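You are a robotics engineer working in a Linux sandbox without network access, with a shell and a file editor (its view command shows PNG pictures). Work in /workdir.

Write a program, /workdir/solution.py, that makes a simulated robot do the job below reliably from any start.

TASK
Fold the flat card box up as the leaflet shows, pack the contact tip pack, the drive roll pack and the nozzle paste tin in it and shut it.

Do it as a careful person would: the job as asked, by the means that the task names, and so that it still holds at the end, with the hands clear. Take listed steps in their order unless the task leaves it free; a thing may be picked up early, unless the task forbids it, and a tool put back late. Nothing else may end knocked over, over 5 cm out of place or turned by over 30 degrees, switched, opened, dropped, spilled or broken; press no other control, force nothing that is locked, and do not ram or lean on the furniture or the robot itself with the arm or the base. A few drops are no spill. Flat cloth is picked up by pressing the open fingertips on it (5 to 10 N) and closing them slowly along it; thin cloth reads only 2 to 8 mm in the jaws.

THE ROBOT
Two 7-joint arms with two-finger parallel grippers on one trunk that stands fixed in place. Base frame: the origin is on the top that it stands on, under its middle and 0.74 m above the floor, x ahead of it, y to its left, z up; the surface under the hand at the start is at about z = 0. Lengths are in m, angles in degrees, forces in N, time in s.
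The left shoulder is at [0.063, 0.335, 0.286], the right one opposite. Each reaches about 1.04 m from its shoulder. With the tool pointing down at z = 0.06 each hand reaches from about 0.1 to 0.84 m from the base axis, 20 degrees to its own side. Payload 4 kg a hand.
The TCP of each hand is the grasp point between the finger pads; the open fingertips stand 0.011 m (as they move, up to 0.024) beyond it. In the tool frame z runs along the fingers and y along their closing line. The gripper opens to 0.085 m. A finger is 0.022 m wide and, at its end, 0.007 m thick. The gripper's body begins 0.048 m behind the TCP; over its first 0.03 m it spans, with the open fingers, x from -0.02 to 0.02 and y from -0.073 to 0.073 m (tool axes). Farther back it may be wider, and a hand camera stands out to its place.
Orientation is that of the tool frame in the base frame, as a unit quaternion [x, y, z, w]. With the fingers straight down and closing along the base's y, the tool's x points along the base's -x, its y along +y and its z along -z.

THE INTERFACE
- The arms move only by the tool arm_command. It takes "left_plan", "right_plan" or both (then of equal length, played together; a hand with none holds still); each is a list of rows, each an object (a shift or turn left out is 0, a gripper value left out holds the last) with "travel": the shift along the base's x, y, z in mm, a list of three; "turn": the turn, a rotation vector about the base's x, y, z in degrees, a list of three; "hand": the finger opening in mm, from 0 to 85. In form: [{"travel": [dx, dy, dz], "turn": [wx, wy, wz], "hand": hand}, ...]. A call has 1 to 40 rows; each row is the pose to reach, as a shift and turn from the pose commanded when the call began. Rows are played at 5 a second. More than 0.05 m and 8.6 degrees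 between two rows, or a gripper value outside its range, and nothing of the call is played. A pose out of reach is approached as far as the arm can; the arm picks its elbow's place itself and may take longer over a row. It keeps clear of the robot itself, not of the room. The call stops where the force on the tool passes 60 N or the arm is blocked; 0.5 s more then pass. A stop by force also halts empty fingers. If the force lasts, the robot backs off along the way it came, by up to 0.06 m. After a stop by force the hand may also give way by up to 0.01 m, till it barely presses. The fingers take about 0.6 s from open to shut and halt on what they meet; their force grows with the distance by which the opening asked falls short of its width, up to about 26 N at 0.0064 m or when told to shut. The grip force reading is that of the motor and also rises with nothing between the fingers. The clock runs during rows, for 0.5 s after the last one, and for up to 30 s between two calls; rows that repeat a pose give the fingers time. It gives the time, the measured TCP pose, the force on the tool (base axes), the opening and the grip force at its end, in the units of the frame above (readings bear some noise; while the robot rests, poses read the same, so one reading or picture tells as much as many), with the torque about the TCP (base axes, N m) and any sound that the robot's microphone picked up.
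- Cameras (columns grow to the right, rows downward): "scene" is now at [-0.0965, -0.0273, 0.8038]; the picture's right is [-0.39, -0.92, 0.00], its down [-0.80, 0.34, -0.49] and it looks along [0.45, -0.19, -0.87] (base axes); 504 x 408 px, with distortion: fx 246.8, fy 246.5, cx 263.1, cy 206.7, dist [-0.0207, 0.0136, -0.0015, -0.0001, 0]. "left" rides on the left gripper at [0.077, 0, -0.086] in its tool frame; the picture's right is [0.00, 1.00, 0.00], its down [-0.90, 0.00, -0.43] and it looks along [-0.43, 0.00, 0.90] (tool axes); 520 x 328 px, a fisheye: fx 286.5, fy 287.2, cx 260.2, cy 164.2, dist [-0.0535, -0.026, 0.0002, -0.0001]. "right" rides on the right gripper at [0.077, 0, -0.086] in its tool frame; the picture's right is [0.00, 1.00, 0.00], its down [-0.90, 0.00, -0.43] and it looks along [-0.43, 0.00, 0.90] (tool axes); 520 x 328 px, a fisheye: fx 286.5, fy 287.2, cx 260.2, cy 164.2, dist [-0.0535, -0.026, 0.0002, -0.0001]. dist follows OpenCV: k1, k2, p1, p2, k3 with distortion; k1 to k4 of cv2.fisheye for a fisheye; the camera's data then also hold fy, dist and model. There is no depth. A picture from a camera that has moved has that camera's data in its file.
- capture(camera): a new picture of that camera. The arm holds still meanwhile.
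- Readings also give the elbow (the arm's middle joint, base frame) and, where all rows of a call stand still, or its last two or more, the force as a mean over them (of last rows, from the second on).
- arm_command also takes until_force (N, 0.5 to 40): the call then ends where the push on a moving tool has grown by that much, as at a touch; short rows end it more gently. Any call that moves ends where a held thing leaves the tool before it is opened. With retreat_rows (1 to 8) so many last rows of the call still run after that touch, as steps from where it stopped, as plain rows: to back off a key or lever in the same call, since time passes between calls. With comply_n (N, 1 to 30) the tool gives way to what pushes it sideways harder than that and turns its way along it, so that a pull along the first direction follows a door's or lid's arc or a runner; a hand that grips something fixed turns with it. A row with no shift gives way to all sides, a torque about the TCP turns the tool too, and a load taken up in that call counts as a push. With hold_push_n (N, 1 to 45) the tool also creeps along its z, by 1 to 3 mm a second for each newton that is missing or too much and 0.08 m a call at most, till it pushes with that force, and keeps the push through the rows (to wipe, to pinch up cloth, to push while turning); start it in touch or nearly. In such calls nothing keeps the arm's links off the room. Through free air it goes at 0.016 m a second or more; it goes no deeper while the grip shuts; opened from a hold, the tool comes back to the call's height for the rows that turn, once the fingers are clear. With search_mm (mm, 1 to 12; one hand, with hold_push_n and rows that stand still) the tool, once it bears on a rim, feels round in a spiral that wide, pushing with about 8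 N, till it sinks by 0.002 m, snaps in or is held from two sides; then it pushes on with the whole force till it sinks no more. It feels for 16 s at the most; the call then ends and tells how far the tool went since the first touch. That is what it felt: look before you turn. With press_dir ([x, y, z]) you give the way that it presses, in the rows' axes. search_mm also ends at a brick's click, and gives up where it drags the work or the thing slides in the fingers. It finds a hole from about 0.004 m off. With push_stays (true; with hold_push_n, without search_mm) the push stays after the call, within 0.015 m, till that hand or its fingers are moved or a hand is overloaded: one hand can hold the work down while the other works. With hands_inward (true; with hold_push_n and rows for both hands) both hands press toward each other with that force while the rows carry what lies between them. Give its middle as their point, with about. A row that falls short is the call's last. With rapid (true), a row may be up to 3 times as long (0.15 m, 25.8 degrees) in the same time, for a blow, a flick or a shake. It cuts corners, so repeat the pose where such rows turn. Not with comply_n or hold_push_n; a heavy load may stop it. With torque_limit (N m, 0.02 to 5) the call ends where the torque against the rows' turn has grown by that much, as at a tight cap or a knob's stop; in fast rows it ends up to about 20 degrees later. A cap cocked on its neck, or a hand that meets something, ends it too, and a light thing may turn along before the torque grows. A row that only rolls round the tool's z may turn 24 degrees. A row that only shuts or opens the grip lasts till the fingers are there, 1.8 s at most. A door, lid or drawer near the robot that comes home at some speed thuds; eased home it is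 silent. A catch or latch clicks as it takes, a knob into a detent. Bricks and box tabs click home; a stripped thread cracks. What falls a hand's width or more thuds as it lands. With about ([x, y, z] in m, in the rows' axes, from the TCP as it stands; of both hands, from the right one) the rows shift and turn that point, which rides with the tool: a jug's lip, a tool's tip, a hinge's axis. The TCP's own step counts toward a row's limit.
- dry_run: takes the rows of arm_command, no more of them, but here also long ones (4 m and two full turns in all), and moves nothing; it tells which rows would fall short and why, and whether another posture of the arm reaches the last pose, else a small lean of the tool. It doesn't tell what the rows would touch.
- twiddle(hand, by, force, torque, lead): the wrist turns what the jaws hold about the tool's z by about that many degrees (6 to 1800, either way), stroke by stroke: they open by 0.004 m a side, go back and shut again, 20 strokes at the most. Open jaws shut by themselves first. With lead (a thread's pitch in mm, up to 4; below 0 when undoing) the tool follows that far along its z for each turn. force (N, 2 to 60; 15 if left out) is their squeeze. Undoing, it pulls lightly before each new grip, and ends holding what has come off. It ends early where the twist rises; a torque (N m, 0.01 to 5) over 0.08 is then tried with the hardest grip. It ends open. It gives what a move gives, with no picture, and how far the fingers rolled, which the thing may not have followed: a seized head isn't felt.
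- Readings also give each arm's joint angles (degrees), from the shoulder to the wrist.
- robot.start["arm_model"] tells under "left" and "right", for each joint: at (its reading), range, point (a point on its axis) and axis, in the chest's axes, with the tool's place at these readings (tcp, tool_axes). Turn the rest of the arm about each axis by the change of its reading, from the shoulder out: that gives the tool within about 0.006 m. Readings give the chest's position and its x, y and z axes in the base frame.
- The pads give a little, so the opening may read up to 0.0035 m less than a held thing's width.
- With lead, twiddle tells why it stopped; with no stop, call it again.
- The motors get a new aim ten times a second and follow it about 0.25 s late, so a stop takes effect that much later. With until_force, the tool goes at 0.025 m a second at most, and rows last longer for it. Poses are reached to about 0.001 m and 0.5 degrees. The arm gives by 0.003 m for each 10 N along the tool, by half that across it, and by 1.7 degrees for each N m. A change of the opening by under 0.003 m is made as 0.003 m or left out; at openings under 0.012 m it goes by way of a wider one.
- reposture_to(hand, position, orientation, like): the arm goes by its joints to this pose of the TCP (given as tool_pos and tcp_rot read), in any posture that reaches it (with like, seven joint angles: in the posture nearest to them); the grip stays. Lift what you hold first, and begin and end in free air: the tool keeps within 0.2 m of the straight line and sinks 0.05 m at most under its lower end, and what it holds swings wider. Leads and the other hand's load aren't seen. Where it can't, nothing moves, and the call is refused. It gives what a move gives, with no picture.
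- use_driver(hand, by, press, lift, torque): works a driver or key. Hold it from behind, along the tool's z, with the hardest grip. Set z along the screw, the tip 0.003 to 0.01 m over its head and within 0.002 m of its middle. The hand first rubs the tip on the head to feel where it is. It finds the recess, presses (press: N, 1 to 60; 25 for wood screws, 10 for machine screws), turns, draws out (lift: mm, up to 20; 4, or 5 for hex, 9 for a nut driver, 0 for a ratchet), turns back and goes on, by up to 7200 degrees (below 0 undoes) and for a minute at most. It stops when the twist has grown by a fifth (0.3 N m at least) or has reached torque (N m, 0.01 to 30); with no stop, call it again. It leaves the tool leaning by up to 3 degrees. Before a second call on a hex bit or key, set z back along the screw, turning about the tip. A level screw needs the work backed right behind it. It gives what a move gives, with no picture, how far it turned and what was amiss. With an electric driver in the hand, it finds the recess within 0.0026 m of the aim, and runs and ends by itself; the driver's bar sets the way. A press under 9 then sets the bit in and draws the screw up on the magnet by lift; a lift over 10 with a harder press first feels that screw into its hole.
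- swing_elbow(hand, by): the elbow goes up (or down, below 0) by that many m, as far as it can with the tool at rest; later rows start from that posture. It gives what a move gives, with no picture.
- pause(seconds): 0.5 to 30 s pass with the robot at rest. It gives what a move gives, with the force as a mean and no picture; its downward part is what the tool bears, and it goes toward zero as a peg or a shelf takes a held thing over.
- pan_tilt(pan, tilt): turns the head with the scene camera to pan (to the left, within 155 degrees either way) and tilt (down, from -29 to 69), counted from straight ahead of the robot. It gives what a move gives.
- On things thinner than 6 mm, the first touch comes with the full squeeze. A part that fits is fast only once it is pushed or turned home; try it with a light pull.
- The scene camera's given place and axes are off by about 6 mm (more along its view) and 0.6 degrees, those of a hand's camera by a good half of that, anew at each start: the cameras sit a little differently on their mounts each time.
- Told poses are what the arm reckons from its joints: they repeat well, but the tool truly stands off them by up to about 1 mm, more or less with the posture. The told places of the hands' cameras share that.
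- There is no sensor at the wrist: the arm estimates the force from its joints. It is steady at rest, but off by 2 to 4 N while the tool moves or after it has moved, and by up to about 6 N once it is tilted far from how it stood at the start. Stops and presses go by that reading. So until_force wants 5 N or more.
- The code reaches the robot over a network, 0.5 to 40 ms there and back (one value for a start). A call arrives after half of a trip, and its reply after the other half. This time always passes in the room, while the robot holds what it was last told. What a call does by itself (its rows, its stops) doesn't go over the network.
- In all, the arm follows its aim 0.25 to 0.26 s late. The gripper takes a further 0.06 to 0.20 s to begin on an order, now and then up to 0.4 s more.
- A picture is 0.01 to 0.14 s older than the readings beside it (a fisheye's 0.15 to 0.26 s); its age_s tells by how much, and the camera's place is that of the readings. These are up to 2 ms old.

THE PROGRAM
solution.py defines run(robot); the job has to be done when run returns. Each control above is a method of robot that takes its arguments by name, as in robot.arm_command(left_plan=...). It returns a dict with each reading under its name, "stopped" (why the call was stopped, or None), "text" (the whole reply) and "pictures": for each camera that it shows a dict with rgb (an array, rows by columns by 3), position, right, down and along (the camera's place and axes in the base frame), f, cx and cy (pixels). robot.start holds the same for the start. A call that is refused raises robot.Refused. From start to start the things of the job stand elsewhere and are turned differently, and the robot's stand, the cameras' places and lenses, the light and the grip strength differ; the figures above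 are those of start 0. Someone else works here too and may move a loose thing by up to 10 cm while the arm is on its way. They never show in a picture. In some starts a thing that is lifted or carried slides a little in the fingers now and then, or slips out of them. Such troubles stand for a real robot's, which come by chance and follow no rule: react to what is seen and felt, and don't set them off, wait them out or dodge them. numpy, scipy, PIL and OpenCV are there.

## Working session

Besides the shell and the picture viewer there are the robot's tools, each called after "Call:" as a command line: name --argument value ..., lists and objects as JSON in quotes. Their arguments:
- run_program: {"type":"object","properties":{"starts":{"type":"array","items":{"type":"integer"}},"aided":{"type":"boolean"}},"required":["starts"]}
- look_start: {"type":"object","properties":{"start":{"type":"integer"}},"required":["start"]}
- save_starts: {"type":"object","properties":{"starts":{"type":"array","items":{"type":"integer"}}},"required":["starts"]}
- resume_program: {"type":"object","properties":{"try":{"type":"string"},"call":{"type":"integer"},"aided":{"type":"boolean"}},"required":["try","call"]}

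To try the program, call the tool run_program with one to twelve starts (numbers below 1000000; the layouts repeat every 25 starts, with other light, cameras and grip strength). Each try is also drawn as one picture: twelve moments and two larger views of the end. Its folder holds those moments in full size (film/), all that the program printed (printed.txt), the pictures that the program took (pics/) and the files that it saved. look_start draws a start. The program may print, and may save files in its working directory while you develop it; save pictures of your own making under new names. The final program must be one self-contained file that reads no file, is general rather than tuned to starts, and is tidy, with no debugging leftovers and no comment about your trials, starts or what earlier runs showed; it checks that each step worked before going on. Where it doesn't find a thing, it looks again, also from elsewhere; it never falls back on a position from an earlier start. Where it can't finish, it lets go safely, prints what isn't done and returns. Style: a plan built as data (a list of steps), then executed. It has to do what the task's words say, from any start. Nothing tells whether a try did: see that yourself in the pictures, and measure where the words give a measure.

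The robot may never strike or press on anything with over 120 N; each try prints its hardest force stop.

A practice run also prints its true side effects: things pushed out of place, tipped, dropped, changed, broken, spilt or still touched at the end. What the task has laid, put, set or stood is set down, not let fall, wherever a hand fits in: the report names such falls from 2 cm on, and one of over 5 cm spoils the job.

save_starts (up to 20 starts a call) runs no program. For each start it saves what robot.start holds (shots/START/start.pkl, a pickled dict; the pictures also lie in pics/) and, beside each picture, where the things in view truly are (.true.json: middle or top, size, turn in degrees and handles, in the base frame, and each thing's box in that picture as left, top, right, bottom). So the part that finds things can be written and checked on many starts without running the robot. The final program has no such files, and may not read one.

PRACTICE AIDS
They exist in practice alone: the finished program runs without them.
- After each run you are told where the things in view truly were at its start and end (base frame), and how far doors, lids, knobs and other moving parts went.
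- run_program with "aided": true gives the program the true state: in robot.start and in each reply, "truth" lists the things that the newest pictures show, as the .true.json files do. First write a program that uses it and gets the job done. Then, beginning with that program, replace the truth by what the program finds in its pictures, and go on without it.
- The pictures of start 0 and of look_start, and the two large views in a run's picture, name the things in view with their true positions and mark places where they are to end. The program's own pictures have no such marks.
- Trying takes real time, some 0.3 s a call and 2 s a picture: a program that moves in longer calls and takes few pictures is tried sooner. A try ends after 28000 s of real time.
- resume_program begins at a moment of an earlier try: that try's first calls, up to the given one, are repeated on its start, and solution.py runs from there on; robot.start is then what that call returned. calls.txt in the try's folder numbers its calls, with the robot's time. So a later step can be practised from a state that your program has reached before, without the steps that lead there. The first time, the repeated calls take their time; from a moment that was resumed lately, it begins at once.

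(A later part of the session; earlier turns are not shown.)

```bash
cd /workdir && cat src/a_geometry.py src/b_arm.py src/c_world.py
```

```text
"""Fold a flat mailer box, pack three spares in it and shut it.

Lengths are in mm and angles in degrees. A pose is a 4x4 matrix; that of a hand has its origin
at the tip of the shut fingers. The box frame lies under the middle of the box's floor, with y
toward the lid.
"""
import re
from dataclasses import dataclass, field, replace
from functools import cached_property
from itertools import product

import cv2
import numpy as np
from scipy import ndimage
from scipy.spatial.transform import Rotation

X, Y, Z = np.eye(3)
HANDS = ("left", "right")
OTHER = {"left": "right", "right": "left"}


class Trouble(Exception):
    """A step did not go as it should."""


# ---------------------------------------------------------------- geometry

def vec(*values):
    return np.array(values, float)


def norm(v):
    return np.sqrt(np.einsum("...i,...i", v, v))


def unit(v):
    return v / norm(v)[..., None]


def cos_sin(angle):
    return np.cos(np.radians(angle)), np.sin(np.radians(angle))


def turn(axis, angle):
    return cv2.Rodrigues(unit(axis) * np.radians(angle))[0]


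def pose(place, axes=np.eye(3)):
    result = np.eye(4)
    result[:3, :3], result[:3, 3] = axes, place
    return result


def flat_pose(x, y, yaw):
    return pose([x, y, 0], turn(Z, yaw))


def yaw_of(frame):
    return np.degrees(np.arctan2(frame[1, 0], frame[0, 0]))


def wrap(angle):
    return (angle + 180) % 360 - 180


def apply(frame, points):
    return points @ frame[:3, :3].T + frame[:3, 3]


def unapply(frame, points):
    return (points - frame[:3, 3]) @ frame[:3, :3]


def about(point, axis, angle):
    rotation = turn(axis, angle)
    return pose(point - rotation @ point, rotation)


def shifted(frame, shift):
    return pose(shift) @ frame


def upright(camera_side, toward=X, lean=0):
    """Axes of a hand that points down, with its wrist leaning `toward` a level direction."""
    return turn(np.cross(Z, toward), lean) @ np.column_stack([camera_side, np.cross(-Z, camera_side), -Z])


def between(first, last, share):
    spin = Rotation.from_matrix(last[:3, :3] @ first[:3, :3].T).as_rotvec()
    return pose(first[:3, 3] + share * (last[:3, 3] - first[:3, 3]),
                Rotation.from_rotvec(share * spin).as_matrix() @ first[:3, :3])


def apart(first, last):
    """Distance and angle between two poses."""
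    cosine = (np.trace(last[:3, :3] @ first[:3, :3].T) - 1) / 2
    return np.linalg.norm(last[:3, 3] - first[:3, 3]), np.degrees(np.arccos(np.clip(cosine, -1, 1)))


def placed(frames, points):
    """The points [m, 3] in each of the frames [n, 4, 4]."""
    return points @ np.swapaxes(frames[:, :3, :3], 1, 2) + frames[:, None, :3, 3]


def grid_frames(origin, xs, ys, yaws):
    """The origin, shifted and turned about itself in all combinations."""
    x, y, yaw = np.meshgrid(xs, ys, np.radians(yaws), indexing="ij")
    frames = np.tile(np.eye(4), x.shape + (1, 1))
    frames[..., :3, :3], frames[..., 0, 3], frames[..., 1, 3] = spin_matrix(yaw, 0, 1), x, y
    return origin @ frames


def spin_matrix(angle, i, j):
    """Rotations from one axis toward another, by angles in radians."""
    result = np.zeros(np.shape(angle) + (3, 3))
    result[..., 3 - i - j, 3 - i - j] = 1
    result[..., i, i] = result[..., j, j] = np.cos(angle)
    result[..., j, i] = np.sin(angle)
    result[..., i, j] = -np.sin(angle)
    return result


def block_distance(points, frame, half):
    beyond = np.abs(unapply(frame, points)) - half
    largest = np.maximum(np.maximum(beyond[..., 0], beyond[..., 1]), beyond[..., 2])
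    return norm(np.maximum(beyond, 0)) + np.minimum(largest, 0)


def rod_distance(points, start, end, radius):
    along, offset = end - start, points - start
    share = np.clip(offset @ along / (along @ along), 0, 1)
    return norm(offset - share[..., None] * along) - radius


# ---------------------------------------------------------------- the arms

SHOULDER = {"left": vec(60, 330, 285.8), "right": vec(60, -330, 285.8)}
JOINT_SIGN = {"left": vec(-1, 1, 1, 1, 1, 1, 1), "right": vec(1, 1, -1, 1, -1, 1, -1)}
JOINT_LOW = vec(-175, -126, -175, 2, -175, -117, -175)
JOINT_HIGH = vec(175, 126, 175, 145, 175, 117, 175)
UPPER_ARM, FOREARM, WRIST_TO_TIP, TCP_TO_TIP = 420.8, 314.3, 333.5, 24.0
SWIVELS = vec(0, -15, 15, -30, 30, -50, 50)
ARM_RADIUS = 50
LENS_PLACE, LENS_AXIS = vec(77, 0, -110), vec(-0.43, 0, 0.9)

# Balls that cover the hand: x, y, distance behind the tip, radius, share of the opening added to y.
HAND_BALLS = np.array(
    [(0, side * y, back, radius, side * share) for side in (-1, 1) for y, back, radius, share in
     ((3.5, 10, 10, .5), (4, 29, 12, .5), (12, 52, 18, .5), (40, 84, 24, .13), (32, 108, 26, .15))]
    + [(0, 0, 85, 24, 0), (0, 0, 135, 41, 0), (-38, 0, 127, 24, 0), (78, 0, 124, 25, 0), (57, -24, 178, 30, 0),
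       (57, 24, 178, 30, 0), (0, 0, 185, 47, 0), (0, 0, 235, 48, 0), (0, 0, 285, 50, 0), (0, 0, 333, 54, 0)])
BALL_RADII = np.r_[HAND_BALLS[:, 3], np.full(9, ARM_RADIUS)]


def tip_retreat(opening):
    """How far the fingertips draw back along the hand as they open."""
    return 57.15 * (0.9947 - np.sqrt(1 - (opening / 114.3 - 0.103) ** 2))


def swing(first, second):
    """Rotation about z by one angle and then about y by another, in radians."""
    return spin_matrix(first, 0, 1) @ spin_matrix(second, 2, 0)


def forward(hand, joints):
    """Hand poses and elbows for joint angles."""
    q = np.moveaxis(np.radians(joints * JOINT_SIGN[hand]), -1, 0)
    upper = swing(q[0], q[1])
    fore = upper @ swing(q[2], q[3])
    tool = fore @ swing(q[4], q[5]) @ spin_matrix(q[6], 0, 1) * vec(-1, -1, 1)
    elbow = SHOULDER[hand] + UPPER_ARM * upper[..., 2]
    poses = np.zeros(tool.shape[:-2] + (4, 4))
    poses[..., :3, :3], poses[..., 3, 3] = tool, 1
    poses[..., :3, 3] = elbow + FOREARM * fore[..., 2] + WRIST_TO_TIP * tool[..., 2]
    return poses, elbow


def inverse(hand, poses, swivels=SWIVELS):
    """Joint angles [..., swivel, wrist flip, 7], elbows [..., swivel, 3] and the reach to spare."""
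    reach = poses[..., None, :3, 3] - WRIST_TO_TIP * poses[..., None, :3, 2] - SHOULDER[hand]
    length = np.linalg.norm(reach, axis=-1, keepdims=True)
    line, span = reach / length, np.clip(length, 120, UPPER_ARM + FOREARM - 0.5)
    along = (UPPER_ARM ** 2 - FOREARM ** 2 + span ** 2) / (2 * span)
    up = unit(Z - line * line[..., 2:])
    cosine, sine = cos_sin(swivels[:, None])
    upper = along * line + np.sqrt(UPPER_ARM ** 2 - along ** 2) * (cosine * up + sine * np.cross(line, up))
    ahead = np.where((upper[..., :2] * line[..., :2]).sum(-1) < 0, -1, 1)
    q1 = np.arctan2(ahead * upper[..., 1], ahead * upper[..., 0])
    q2 = ahead * np.arccos(np.clip(upper[..., 2] / UPPER_ARM, -1, 1))
    frame = swing(q1, q2)
    fore = np.einsum("...ji,...j->...i", frame, unit(span * line - upper))
    q3, q4 = np.arctan2(fore[..., 1], fore[..., 0]), np.arccos(np.clip(fore[..., 2], -1, 1))
    rest = np.swapaxes(frame @ swing(q3, q4), -1, -2) @ (poses[..., None, :3, :3] * vec(-1, -1, 1))
    joints = [np.stack([q1, q2, q3, q4, np.arctan2(flip * rest[..., 1, 2], flip * rest[..., 0, 2]),
                        flip * np.arccos(np.clip(rest[..., 2, 2], -1, 1)),
                        np.arctan2(flip * rest[..., 2, 1], -flip * rest[..., 2, 0])], -1) for flip in (1, -1)]
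    return (np.degrees(np.stack(joints, -2)) * JOINT_SIGN[hand], SHOULDER[hand] + upper,
            UPPER_ARM + FOREARM - length[..., 0, 0])


def nearest_posture(hand, target, joints):
    options = inverse(hand, target, np.arange(-120, 121, 2.))[0].reshape(-1, 7)
    return options[np.argmin(((options - joints) ** 2).sum(-1))]


def compliance(hand, joints):
    """How far the fingertips give under a force, as a matrix in mm for each N."""
    poses = forward(hand, np.vstack([joints, joints + 0.01 * np.eye(7)]))[0]
    levers, axes = (poses[1:, :3, 3] - poses[0, :3, 3]) / np.radians(0.01), poses[0, :3, :3]
    return 0.95e-6 * levers.T @ levers + axes @ np.diag([0.18, 0.18, 0.32]) @ axes.T


def hand_balls(poses, opening):
    local = np.stack(np.broadcast_arrays(
        HAND_BALLS[:, 0], HAND_BALLS[:, 1] + HAND_BALLS[:, 4] * np.asarray(opening)[..., None], -HAND_BALLS[:, 2]), -1)
    return local @ np.swapaxes(poses[..., :3, :3], -1, -2) + poses[..., None, :3, 3]


def arm_balls(hand, poses, elbow):
    wrist = poses[..., :3, 3] - WRIST_TO_TIP * poses[..., :3, 2]
    return np.stack([elbow + share * (wrist - elbow) for share in (.8, .6, .4, .2, 0)]
                    + [elbow + share * (SHOULDER[hand] - elbow) for share in (.17, .34, .5, .67)], -2)


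def body_balls(hand, joints, opening):
    poses, elbow = forward(hand, joints)
    return np.concatenate([hand_balls(poses, opening), arm_balls(hand, poses, elbow)], -2)


def body_gap(first, second):
    """Clearance between each of some bodies [n, balls, 3] and each of some others [m, balls, 3]."""
    a, b = first.reshape(-1, 3), second.reshape(-1, 3)
    gaps = np.sqrt(np.maximum((a * a).sum(1)[:, None] + (b * b).sum(1) - 2 * a @ b.T, 0))
    gaps = gaps.reshape(first.shape[:2] + second.shape[:2]) - BALL_RADII
    return (gaps.min(3) - BALL_RADII[:, None]).min(1)


# ---------------------------------------------------------------- the box and the room

CARD = 3.0
SIDE_X, EAR_Y, WALL_Y, WALL_HEIGHT, WALL_TOP = 86.5, 73.3, 76.6, 53.0, 7.0
LID_Y, FLAP_Y, WING_X, TUCK = 129.6, 273.0, 82.0, 45.0
INNER_EDGE = -188.0


@dataclass
class Panel:
    parent: str
    hinge: np.ndarray    # a point of the crease, in the flat blank
    out: np.ndarray      # from the crease toward the free edge
    outline: np.ndarray


def blank_panels():
    def panel(parent, hinge, out, outline):
        return Panel(parent, vec(*hinge, CARD / 2), out, np.array([(*point, CARD / 2) for point in outline], float))

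    def both_halves(half):
        return half + [(-x, y) for x, y in reversed(half)]

    top, inner, edge = -WALL_Y - WALL_HEIGHT, -WALL_Y - WALL_HEIGHT - WALL_TOP, SIDE_X + WALL_HEIGHT
    panels = {
        "floor": panel(None, (0, 0), X, both_halves([(SIDE_X, -WALL_Y), (SIDE_X, WALL_Y)])),
        "front": panel("floor", (0, -WALL_Y), -Y, both_halves([(88, top), (88, -WALL_Y)])),
        "top": panel("front", (0, top), -Y, both_halves([(82, inner), (82, top)])),
        "inner": panel("top", (0, inner), -Y, both_halves([(82, INNER_EDGE), (82, inner)])),
        "back": panel("floor", (0, WALL_Y), Y, both_halves([(88, WALL_Y), (88, LID_Y)])),
        "lid": panel("back", (0, LID_Y), Y, both_halves([(WING_X, LID_Y), (WING_X, FLAP_Y)])),
        "flap": panel("lid", (0, FLAP_Y), Y, both_halves([(78, FLAP_Y), (67, FLAP_Y + TUCK)]))}
    for sx in (1, -1):
        panels["side", sx] = panel("floor", (sx * SIDE_X, 0), sx * X, [
            (sx * SIDE_X, -EAR_Y), (sx * edge, -EAR_Y), (sx * edge, EAR_Y), (sx * SIDE_X, EAR_Y)])
        for sy in (1, -1):
            panels["ear", sx, sy] = panel(("side", sx), (sx * SIDE_X, sy * EAR_Y), sy * Y, [
                (sx * x, sy * y) for x, y in ((89.5, EAR_Y), (139, EAR_Y), (139, 114), (131, 132), (89.5, 132))])
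        curve = [(WING_X + TUCK * sine, 185 - 52 * cosine) for cosine, sine in zip(*cos_sin(np.arange(0, 91, 15)))]
        panels["wing", sx] = panel("lid", (sx * WING_X, 200), sx * X, [
            (sx * x, y) for x, y in curve + [(WING_X + TUCK, 245), (WING_X, 268)]])
    return panels


def half_planes(outline):
    """The sides of a convex outline as outward normals and offsets, repeated to a fixed number."""
    normals = unit(np.cross(np.roll(outline, -1, 0) - outline, Z))
    normals *= np.sign(((outline - outline.mean(0)) * normals).sum(1))[:, None]
    return np.resize(np.column_stack([normals[:, :2], (normals * outline).sum(1)]), (10, 3))


PANELS = blank_panels()
PANEL_SIDES = np.array([half_planes(panel.outline) for panel in PANELS.values()])


def panel_frames(angles):
    """For each panel, what takes a point of the flat blank to its place in the box frame."""
    frames = {None: about(WALL_Y * Y, -X, angles.get("tilt", 0))}
    for name, panel in PANELS.items():
        frames[name] = frames[panel.parent] @ about(panel.hinge, np.cross(panel.out, Z), angles.get(name, 0))
    return frames


def panel_blocks(angles):
    frames, blocks = panel_frames(angles), []
    for name, panel in PANELS.items():
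        low, high = panel.outline.min(0), panel.outline.max(0)
        blocks.append((frames[name] @ pose((low + high) / 2), (high - low + CARD * Z) / 2))
    return blocks


def card_points(angles, spacing=14):
    """Points along the outlines of all panels, in the box frame."""
    frames, points = panel_frames(angles), []
    for name, panel in PANELS.items():
        for a, b in zip(panel.outline, np.roll(panel.outline, -1, 0)):
            points.append(apply(frames[name], np.linspace(a, b, int(np.linalg.norm(b - a) / spacing) + 1, endpoint=False)))
    return np.vstack(points)


LEAFLET_FACE = np.array([(-210, -96.5, 0), (210, -96.5, 0), (210, 56, 265), (-210, 56, 265)], float)
LEAFLET_PLANES = np.array([(1, 0, 0, 210), (-1, 0, 0, 210), (0, 0, 1, 266), (0, -1, 0, 96.5), (0, 1, 0, 96.5),
                           (0, -0.867, 0.499, 84), (0, 0.989, 0.151, 97)])
TRUNK_RODS = [(vec(0, 0, -50), vec(0, 0, 40), 56), (vec(-15, 0, 100), vec(-170, 0, 780), 37),
              (vec(-170, 0, 800), vec(-97, 0, 800), 90)] + [(top * vec(1, 1, 0), top, 52) for top in SHOULDER.values()]
TRUNK_BALLS = np.array([(*point, radius) for start, end, radius in TRUNK_RODS[:2] + TRUNK_RODS[3:] + [(vec(0, 0, 85), vec(70, 0, 85), 32)]
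                        for point in np.linspace(start, end, int(norm(end - start) / 30) + 1) if point[2] > 20])
TRUNK_PLATE = (pose([-25, 0, 85]), vec(120, 32, 16))


@dataclass
class Scene:
    """What is known of the bench and the things on it."""
    bench: np.ndarray = None         # its frame, with y toward the back wall
    bench_half: np.ndarray = None
    leaflet: np.ndarray = None
    box: np.ndarray = None
    angles: dict = field(default_factory=dict)
    items: dict = field(default_factory=dict)

    def inset(self, points):
        """How far inside the bench's edges the points are."""
        local = np.abs(unapply(self.bench, points))
        return np.minimum(self.bench_half[0] - local[..., 0], self.bench_half[1] - local[..., 1])

    def distance(self, points, card=False):
        """From the points to the trunk, the back wall, the leaflet and the items. Flat card slides under the trunk."""
        gaps = [rod_distance(points, *rod) for rod in TRUNK_RODS] + [block_distance(points, *TRUNK_PLATE)]
        if card:
            gaps = [np.where(points[..., 2] < CARD, 99, np.min(gaps, 0))]
        rail = np.interp(points[..., 2], (140, 190, 260, 310), (8, 45, 45, 8))
        gaps.append(self.bench_half[1] - rail - unapply(self.bench, points)[..., 1])
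        local = unapply(self.leaflet, points)
        gaps.append(np.max([local @ plane[:3] - plane[3] for plane in LEAFLET_PLANES], 0))
        gaps += [ITEMS[name].distance(points, frame) for name, frame in self.items.items()]
        return np.min(gaps, 0)

    def box_distance(self, points):
        local = unapply(self.box, points)
        return np.min([block_distance(local, *block) for block in panel_blocks(self.angles)], 0)


@dataclass
class Item:
    size: np.ndarray
    tint: tuple    # weights of warmth and greenness, and the least that their sum is on its coloured parts
    round: bool = False

    def distance(self, points, frame):
        if self.round:
            local = unapply(frame, points)
            return np.maximum(norm(local[..., :2]) - self.size[0] / 2, local[..., 2] - self.size[2])
        return block_distance(points, frame, self.size * vec(.5, .5, 1))


ITEMS = {"contact tip pack": Item(vec(62, 42, 18), (-1, -1, 0.62)),
         "drive roll pack": Item(vec(75, 40, 18), (-0.1, 1, 0.18)),
         "nozzle paste tin": Item(vec(50, 50, 19), (0.05, -1, 0.13), True)}
```

```bash
cd /workdir && cat src/d_plan.py src/e_rig.py
```

```text
# ---------------------------------------------------------------- choosing postures and routes

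@dataclass
class Way:
    """One way for a hand to do something: the poses that it passes, in the frame of the thing."""
    poses: np.ndarray
    opening: float = 0
    cost: float = 0
    detail: dict = field(default_factory=dict)
    hand: str = None
    joints: np.ndarray = None
    merit: float = -9


def rate(hand, ways, frame, scene):
    """Those of the ways that the hand can take, best first, each with its posture and merit."""
    poses = frame @ np.array([way.poses for way in ways])
    opening = np.array([way.opening for way in ways], float)[:, None]
    span = norm(poses[..., :3, 3] - WRIST_TO_TIP * poses[..., :3, 2] - SHOULDER[hand])
    kept = np.flatnonzero((span.min(1) > 255) & (span.max(1) < 722))
    if not len(kept):
        return []
    room = (scene.distance(hand_balls(poses[kept], opening[kept])) - HAND_BALLS[:, 3]).min((1, 2))
    tips = poses[kept][..., :3, 3]
    room = np.minimum(room, np.where(tips[..., 2] < 2 * CARD, scene.inset(tips) - 10, np.inf).min(1))
    kept, room = kept[room > 6], room[room > 6]
    if not len(kept):
        return []
    joints, elbow, spare = inverse(hand, poses[kept])
    for k in range(1, joints.shape[1]):
        flipped = np.abs(joints[:, k, :, 0, 4] - joints[:, k - 1, :, 0, 4]) > 90
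        joints[:, k] = np.where(flipped[..., None, None], joints[:, k, :, ::-1], joints[:, k])
    margin = (np.minimum(joints - JOINT_LOW, JOINT_HIGH - joints) * vec(1, 1, 1, 3, 1, 1, 1)).min((1, 4))
    jump = np.abs(np.diff(joints[..., :5], axis=1, prepend=joints[:, :1, ..., :5])).max((1, 4))
    jump = np.maximum(jump, np.abs(np.diff(joints[..., 6], axis=1, prepend=joints[:, :1, ..., 6])).max(1) - 90)
    arm_room = (scene.distance(arm_balls(hand, poses[kept][:, :, None], elbow)) - ARM_RADIUS).min((1, 3))
    slack = np.minimum(np.minimum(margin / 25, (75 - jump) / 30), arm_room[..., None] / 40)
    slack = np.minimum(slack, np.minimum(np.minimum(room / 22, spare.min(1) / 45), 1)[:, None, None])
    twist = np.abs(joints[..., 4]).max(1)
    merit = np.where(slack > 0.28, slack - np.abs(SWIVELS)[:, None] / 250 - twist / 900, -9).reshape(len(kept), -1)
    joints = joints.reshape(joints.shape[:2] + (-1, 7))
    rated = [replace(ways[index], hand=hand, joints=joints[k, :, merit[k].argmax()], merit=merit[k].max() - ways[index].cost)
             for k, index in enumerate(kept) if merit[k].max() > -9]
    return sorted(rated, key=lambda way: -way.merit)


def best_single(ways, frame, scene, hands=HANDS):
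    rated = [way for hand in hands for way in rate(hand, ways, frame, scene)[:1]]
    return max(rated, key=lambda way: way.merit, default=None)


@dataclass
class Choice:
    work: Way = None
    hold: Way = None
    merit: float = -9


def best_pair(works, holds, frame, scene):
    """The best working way and holding way that are in line and leave room for each other."""
    best = Choice()
    for hand in HANDS:
        workers = rate(hand, works, frame, scene)[:12]
        holders = rate(OTHER[hand], holds, frame, scene) if workers and workers[0].merit > best.merit else []
        if not holders:
            continue
        waiting, held = [body_balls(OTHER[hand], np.array([way.joints[k] for way in holders]), 0) for k in (0, -1)]
        spots, merits = np.array([way.poses[1][:3, 3] for way in holders]), np.array([way.merit for way in holders])
        for work in workers:
            aside = np.abs(unapply(work.detail["frame"], spots)[:, 1]) if "frame" in work.detail else 0 * merits
            fit = np.flatnonzero((aside < 16) & (merits + 0.1 > best.merit))[:120]
            if work.merit > best.merit and len(fit):
                bodies = body_balls(hand, work.joints, work.opening)
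                gap = np.minimum(body_gap(bodies, held[fit]).min(0), body_gap(bodies[:1], waiting[fit])[0])
                merit = np.minimum(np.minimum(work.merit, merits[fit] + 0.1), gap / 30) + 0.05 * (merits[fit] - 1)
                merit[gap < 9] = -9
                if merit.max() > best.merit:
                    best = Choice(work, holders[fit[merit.argmax()]], merit.max())
    return best


GOOD, FAIR = 0.42, 0.08
FOOTING = np.array([(-45, -40, 0), (45, -40, 0), (-45, 50, 0), (45, 50, 0), (0, 95, 0)], float)


@dataclass
class Job:
    """A piece of work on the box: its ways, the holds that go with it and the shapes that the box takes."""
    works: list
    holds: list
    states: list
    footing: np.ndarray = field(default_factory=lambda: FOOTING)
    hands: tuple = HANDS
    moves_with_box: bool = True

    @cached_property
    def card(self):
        return np.unique(np.vstack([card_points(angles, 20) for angles in self.states]).round(), axis=0)

    def choose(self, box, scene):
        raised = self.card[self.card[:, 2] > CARD]
        if scene.distance(apply(box, raised)).min() < 5 or scene.inset(apply(box, self.footing)).min() < 0:
            return Choice()
        if self.holds:
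            return best_pair(self.works, self.holds, box, scene)
        work = best_single(self.works, box, scene, self.hands)
        return Choice(work, None, work.merit) if work else Choice()


def find_slide(start, goal, grips, scene):
    """The best way to slide the box straight from one place to another by one of the grips, if there is one."""
    distance, angle = apart(start, goal)
    frames = np.array([between(start, goal, share) for share in np.linspace(0, 1, int(distance / 12 + angle / 3) + 2)])
    room = scene.distance(placed(frames, card_points(scene.angles)), card=True)
    inset = scene.inset(placed(frames, FOOTING)).min(1)
    if (room < np.minimum(room[0] - 2, 5)).any() or inset.min() < min(inset[0] - 2, 8):
        return None
    keys = [between(start, goal, share) for share in np.linspace(0, 1, int(angle / 30 + distance / 120) + 3)]
    ways = [replace(grip, poses=np.array([keys[0] @ grip.poses[0]] + [key @ grip.poses[1] for key in keys]
                                         + [keys[-1] @ grip.poses[0]]), detail={"grip": grip.poses[1], "goal": goal})
            for grip in grips]
    best = best_single(ways, np.eye(4), scene)
    return best if best and best.merit > FAIR else None


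class Stations:
    """The places before the trunk to which the box could be slid, on a grid of x, y and yaw around where it lies."""
    PITCH = 15
    # A rough hand: x, distance behind the tip and radius of its balls; the last is the wrist.
    BALLS = np.array([(0, 30, 16), (0, 110, 52), (66, 150, 42), (0, WRIST_TO_TIP, 54)])

    def __init__(self, scene, grips, turning):
        self.scene, self.grips = scene, grips
        self.corner = shifted(scene.bench, -scene.bench[:3, :2] @ (scene.bench_half + 90))
        cells = np.mgrid[tuple(slice(0, size, self.PITCH) for size in (*(2 * scene.bench_half + 180), 380))]
        self.field = scene.distance(apply(self.corner, np.moveaxis(cells, 0, -1)), card=True)
        steps = np.arange(-550, 551, 22)
        frames = grid_frames(scene.box, steps, steps, np.arange(0, 360 if turning else 1, 9))
        self.shape, self.frames = frames.shape[:3], frames.reshape(-1, 4, 4)
        self.start = np.ravel_multi_index((len(steps) // 2, len(steps) // 2, 0), self.shape)

        inset = scene.inset(placed(self.frames, FOOTING)).min(1)
        nodes = np.flatnonzero((inset >= min(inset[self.start] - 1, 10)) & (self.frames[:, 0, 3] >= min(scene.box[0, 3] - 20, 100)))
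        room = self.room(nodes, card_points(scene.angles, 30))
        away = norm(np.array(np.unravel_index(nodes, self.shape)[:2]).T - len(steps) // 2)
        free = room >= np.minimum(room[nodes == self.start][0] - 1 + 3 * np.maximum(away - 2, 0), 6)
        nodes, room = nodes[free], room[free]
        movable = np.max([self.promise(hand, grips, nodes) for hand in HANDS], 0) > 0.25
        toll = np.full(len(self.frames), np.inf)
        toll[nodes[movable]] = 1 + np.clip((30 - room[movable]) / 10, 0, 3)
        self.effort = np.full(len(self.frames), np.inf)
        self.effort[self.start] = 0
        for _ in range(90):
            nearest = ndimage.minimum_filter(self.effort.reshape(self.shape), 3, mode=("nearest", "nearest", "wrap"))
            self.effort = np.minimum(self.effort, nearest.ravel() + toll)

    def gaps(self, points):
        cells = np.moveaxis(unapply(self.corner, points), -1, 0) / self.PITCH
        return ndimage.map_coordinates(self.field, cells, order=1, mode="nearest")

    def room(self, nodes, points):
        return np.concatenate([self.gaps(placed(self.frames[part], points)).min(1)
                               for part in np.array_split(nodes, len(nodes) // 2000 + 1)])

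    def promise(self, hand, ways, nodes):
        """A quick guess at the merit of the hand's best way at each of the nodes."""
        best = np.zeros(len(nodes))
        for index in np.random.default_rng(0).permutation(len(ways))[:14]:
            way = ways[index]
            balls = placed(way.poses[1::2], np.column_stack([self.BALLS[:, 0], 0 * self.BALLS[:, 0], -self.BALLS[:, 1]]))
            span = norm(placed(self.frames[nodes], balls[:, -1]) - SHOULDER[hand])
            merit = np.minimum(np.minimum(span.min(1) - 250, 735 - span.max(1)) / 45, 1) - way.cost
            better = np.flatnonzero(merit > best)
            room = self.gaps(placed(self.frames[nodes[better]], balls.reshape(-1, 3))) - np.tile(self.BALLS[:, 2], len(balls))
            best[better] = np.maximum(best[better], np.minimum(merit[better], room.min(1) / 22))
        return best

    def prospect(self, job, nodes):
        """The same for a whole job."""
        merit = np.zeros(len(nodes))
        able = np.flatnonzero(self.scene.inset(placed(self.frames[nodes], np.vstack([FOOTING, job.footing]))).min(1) > 8)
        able = able[self.room(nodes[able], job.card[job.card[:, 2] > CARD][::7]) > 8]
        for hand in job.hands:
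            work = self.promise(hand, job.works, nodes[able])
            fit, work = able[work > 0], work[work > 0]
            hold = self.promise(OTHER[hand], job.holds, nodes[fit]) if job.holds else 1
            merit[fit] = np.maximum(merit[fit], np.minimum(work, hold + 0.15))
        return np.minimum(merit, 0.8)

    def slides(self, node):
        """Straight slides that lead to the node, if there are any."""
        path, moves = [node], np.array(list(product((0, -1, 1), repeat=3)))
        while path[-1] != self.start:
            around = np.ravel_multi_index((np.unravel_index(path[-1], self.shape) + moves).T, self.shape, ("clip", "clip", "wrap"))
            path.append(around[self.effort[around].argmin()])
        slides, done = [], len(path) - 1
        while done > 0:
            for ahead in np.unique(np.linspace(0, done - 1, 8).astype(int)):
                slide = find_slide(self.frames[path[done]], self.frames[path[ahead]], self.grips, self.scene)
                if slide:
                    break
            else:
                return None
            slides, done = slides + [slide], ahead
        return slides

    def find(self, jobs, later, least, margin):
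        """Slides to a place with that margin round the walls, where one of the jobs has more than the least merit."""
        nodes, card = np.flatnonzero(np.isfinite(self.effort)), card_points(self.scene.angles, 30)
        room = self.room(nodes, np.vstack([card[card[:, 2] > CARD], 60 * Z]))
        prospects = np.array([self.prospect(job, nodes) for job in jobs])
        kept = (prospects.max(0) > 0.2) & (room > margin)
        if not kept.any():
            return None
        nodes, prospects = nodes[kept], prospects[:, kept]
        rank = (prospects.max(0) + prospects.sum(0) + 0.5 * sum(self.prospect(job, nodes) for job in later)
                + np.minimum(room[kept], 45) / 80 - self.effort[nodes] / 40)
        cells, best = np.array(np.unravel_index(nodes, self.shape)).T, None
        for attempt in range(70):
            k = rank.argmax()
            merit = max(jobs[j].choose(self.frames[nodes[k]], self.scene).merit for j in np.argsort(-prospects[:, k])[:2])
            slides = self.slides(nodes[k]) if merit > least else None
            if slides:
                best, least = slides, merit + 0.05
            if best and (least > GOOD + 0.15 or (least > GOOD and attempt > 20)):
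                break
            rank -= 0.5 * (np.abs(cells - cells[k]).max(1) <= 1) + 0.1 * (np.abs(cells - cells[k]).max(1) <= 3)
            rank[k] = -np.inf
        return best


class Router:
    """Finds joint-space routes for one arm through free air."""
    WEIGHTS = vec(1, 1, 1, 1, .5, .6, .3)
    rng = np.random.default_rng(0)

    def __init__(self, hand, scene, opening, other_body):
        self.hand, self.scene, self.opening, self.other_body = hand, scene, opening, other_body

    def room(self, joints):
        balls = body_balls(self.hand, joints, self.opening)
        gaps = np.minimum(self.scene.distance(balls), balls[..., 2])
        if self.scene.box is not None:
            low = balls[..., 2] < 330
            gaps[low] = np.minimum(gaps[low], self.scene.box_distance(balls[low]))
        own = norm(balls[:, :-12, None] - balls[:, None, -4:]).min(-1) - ARM_RADIUS
        gaps[:, :-12] = np.minimum(gaps[:, :-12], own)
        return np.minimum((gaps - BALL_RADII).min(-1), body_gap(balls, self.other_body[None])[:, 0])

    def advance(self, first, last):
        """The postures on the way while there is ample room, or as much as at an end of the route that is near."""
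        samples = np.linspace(first, last, int(np.abs(last - first).max() / 2.5) + 2)
        wanted = np.min([least + 0.8 * np.abs(samples - end).max(-1) for end, least in self.ends], 0)
        free = self.room(samples) >= np.minimum(wanted, 30)
        return samples if free.all() else samples[:max(free.argmin() - 1, 1)]

    def clear(self, first, last):
        return np.array_equal(self.advance(first, last)[-1], last)

    def guess(self, near, toward):
        """A posture to try: one that lifts the hand from near where it is, or any between the two, roughly."""
        if self.rng.random() < 0.5:
            guess = near + self.rng.random(7) * (toward - near) + self.rng.normal(0, 30, 7)
        else:
            joints = near + self.rng.uniform(0, 0.7) * (self.rng.random() < 0.5) * (toward - near)
            target = shifted(forward(self.hand, joints)[0], self.rng.normal(0, 60, 3) + self.rng.uniform(30, 260) * Z)
            guess = nearest_posture(self.hand, target @ pose(np.zeros(3), turn(self.rng.normal(size=3), self.rng.uniform(0, 25))), joints)
        return np.clip(guess, JOINT_LOW + 8, JOINT_HIGH - 8)

    def route(self, start, goal, attempts):
        """Grows a tree of routes from either end till they meet."""
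        self.ends = list(zip((start, goal), self.room(np.array([start, goal])) - 3))
        if body_gap(body_balls(self.hand, goal[None], self.opening), self.other_body[None]).min() < 3:
            return None
        if self.clear(start, goal):
            return [start, goal]
        trees = ([[start]], [[goal]])
        for attempt in range(attempts):
            mine, theirs = trees[attempt % 2], trees[1 - attempt % 2]
            aim, branches = self.guess(mine[self.rng.integers(len(mine))][-1], theirs[0][0]), []
            for tree in (mine, theirs):
                branch = tree[norm((np.array([branch[-1] for branch in tree]) - aim) * self.WEIGHTS).argmin()]
                way = self.advance(branch[-1], aim)
                if len(way) < 2:
                    break
                aim = way[-1]
                tree.append(branch + [aim])
                branches.append(tree[-1])
            if len(branches) == 2 and np.array_equal(branches[0][-1], aim):
                return self.shortened((branches[0] + branches[1][-2::-1])[::1 - 2 * (attempt % 2)])
        return None

    def shortened(self, route):
        for _ in range(40):
            first, last = np.sort(self.rng.uniform(0, len(route) - 1, 2))
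            a, b = [route[int(at)] + at % 1 * (route[int(at) + 1] - route[int(at)]) for at in (first, last)]
            if int(first) < int(last) and self.clear(a, b):
                route = route[:int(first) + 1] + [a, b] + route[int(last) + 1:]
        kept, at = route[:1], 0
        while at < len(route) - 1:
            at = next(k for k in range(len(route) - 1, at, -1) if k == at + 1 or self.clear(route[at], route[k]))
            kept.append(route[at])
        return kept

    def strides(self, route):
        """The route in strides so short that the tool keeps near the straight line of each."""
        stops = []
        for a, b in zip(route, route[1:]):
            tips = forward(self.hand, np.linspace(a, b, 9))[0][:, :3, 3]
            bow = rod_distance(tips, tips[0], tips[-1] + 1e-3, 0).max()
            if bow > 90 or tips[:, 2].min() < tips[[0, -1], 2].min() - 25 or np.abs(b - a).max() > 120:
                stops += self.strides([a, (a + b) / 2, b])
            else:
                stops.append(b)
        return stops


# ---------------------------------------------------------------- driving the robot

MOST_GIVE = 28     # an arm that lags its aim by much more counts as blocked


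class Rig:
    """The robot in this program's units, with the poses last commanded."""

    def __init__(self, robot):
        self.robot, self.reading = robot, robot.start
        self.aim = {hand: self.measured(hand) for hand in HANDS}
        self.heard = ""

    def measured(self, hand):
        axes = Rotation.from_quat(self.reading[hand + "_tcp_rot"]).as_matrix()
        return pose(1000 * np.array(self.reading[hand + "_tool_pos"]) + TCP_TO_TIP * axes[:, 2], axes)

    def force(self, hand):
        return np.array(self.reading[hand + "_contact_force"])

    def opening(self, hand):
        return 1000 * self.reading[hand + "_gripper_width"]

    def posture(self, hand):
        return nearest_posture(hand, self.aim[hand], np.array(self.reading[hand + "_joint angles"]))

    def body(self, hand):
        return body_balls(hand, self.posture(hand), self.opening(hand))

    def call(self, control, **arguments):
        try:
            return getattr(self.robot, control)(**arguments)
        except self.robot.Refused as refusal:
            self.aim = {hand: self.measured(hand) for hand in HANDS}
            raise Trouble(f"the robot refused: {refusal}") from None

    def take(self, reply, hands, may_stop=False):
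        self.reading = reply
        self.heard += " ".join(re.findall("heard:(.*)", reply["text"]))
        log_reply(self, reply)
        if reply["stopped"] or "out of reach" in reply["text"]:
            self.aim.update({hand: self.measured(hand) for hand in hands})
            if not may_stop:
                raise Trouble(f"the arm stopped: {reply['stopped'] or 'out of reach'}")

    def rows(self, hand, waypoints, step):
        """Poses and openings, one for each row; a waypoint is a pose or a pose with an opening."""
        rows, last = [], self.aim[hand]
        for waypoint in waypoints:
            target, opening = waypoint if isinstance(waypoint, tuple) else (waypoint, None)
            distance, angle = apart(last, target)
            count = max(1, int(np.ceil(max(distance / step, angle / 8) - 1e-6)))
            rows += [(between(last, target, (k + 1) / count), opening) for k in range(count)]
            last = target
        return rows

    def play(self, plans, step=30, carrying=False, **options):
        """Moves the hands together, each through its waypoints."""
        rows = {hand: self.rows(hand, waypoints, step) for hand, waypoints in plans.items()}
        first, count = 0, max(map(len, rows.values()))
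        while first < count:
            arguments = {}
            for hand, all_rows in rows.items():
                begin, plan = self.aim[hand], []
                for k in range(first, min(first + 40, count)):
                    target, opening = all_rows[min(k, len(all_rows) - 1)]
                    spin = Rotation.from_matrix(target[:3, :3] @ begin[:3, :3].T).as_rotvec()
                    plan.append({"travel": ((target - begin) @ vec(0, 0, -TCP_TO_TIP, 1))[:3].tolist(),
                                 "turn": np.degrees(spin).tolist()})
                    if opening is not None:
                        plan[-1]["hand"] = float(opening)
                arguments[hand + "_plan"], self.aim[hand] = plan, target
            reply = self.call("arm_command", **arguments, **options)
            let_go = re.search(r"row (\d+).*held thing left", reply["stopped"] or "")
            self.take(reply, plans, "until_force" in options or (let_go and not carrying))
            if let_go:
                remaining = {hand: all_rows[min(first + int(let_go[1]) - 1, len(all_rows) - 1):] for hand, all_rows in rows.items()}
                return self.play(remaining, step + 1, **options)
            if reply["stopped"]:
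                return
            first += 40

    def move(self, hand, *waypoints, **options):
        self.play({hand: waypoints}, **options)

    def nudge(self, hand, shift, **options):
        self.move(hand, shifted(self.aim[hand], shift), **options)

    def grip(self, hand, opening):
        self.move(hand, (self.aim[hand], opening))

    def wait(self, seconds):
        self.take(self.call("pause", seconds=seconds), ())

    def loaded(self, hand, target, force):
        """The pose to ask for so that the fingertips push with that force when they are at the target."""
        give = compliance(hand, self.posture(hand)) @ force
        return shifted(target, give * min(1, MOST_GIVE / max(norm(give), 1)))

    def bear(self, hand, target, force, leeway):
        """Pushes with the force from about the target on, till the fingertips go no further. Gives their pose."""
        direction, here = unit(force), target
        for _ in range(6):
            self.move(hand, self.loaded(hand, here, force), step=5)
            further = (self.measured(hand) - here)[:3, 3] @ direction
            here = shifted(here, further * direction)
            log_bear(self, hand, further, force)
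            if abs((here - target)[:3, 3] @ direction) > leeway:
                break
            if abs(further) < 1:
                return here
        raise Trouble("the hand found nothing to bear on where it should be")

    def insist(self, hand):
        """Makes up for how far the arm gives under its load."""
        target = self.aim[hand][:3, 3]
        for _ in range(3):
            missing = target - self.measured(hand)[:3, 3]
            if np.linalg.norm(missing) < 1 or np.linalg.norm(self.force(hand)) > 24:
                break
            self.nudge(hand, missing)

    def travel(self, hand, goal, scene, attempts=600):
        """Takes the arm to the posture through free air; False if there is no route."""
        router = Router(hand, scene, self.opening(hand), self.body(OTHER[hand]))
        start = self.posture(hand)
        if np.abs(goal - start).max() < 0.5:
            return True
        route = router.route(start, goal, attempts)
        if route is None:
            return False
        for joints in router.strides(route):
            target = forward(hand, joints)[0]
            reply = self.call(
                "reposture_to", hand=hand, position=(apply(target, -TCP_TO_TIP * Z) / 1000).tolist(),
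                orientation=Rotation.from_matrix(target[:3, :3]).as_quat().tolist(), like=joints.tolist())
            self.aim[hand] = target
            self.take(reply, [hand])
            log_stride(self, hand, joints)
        return True
```

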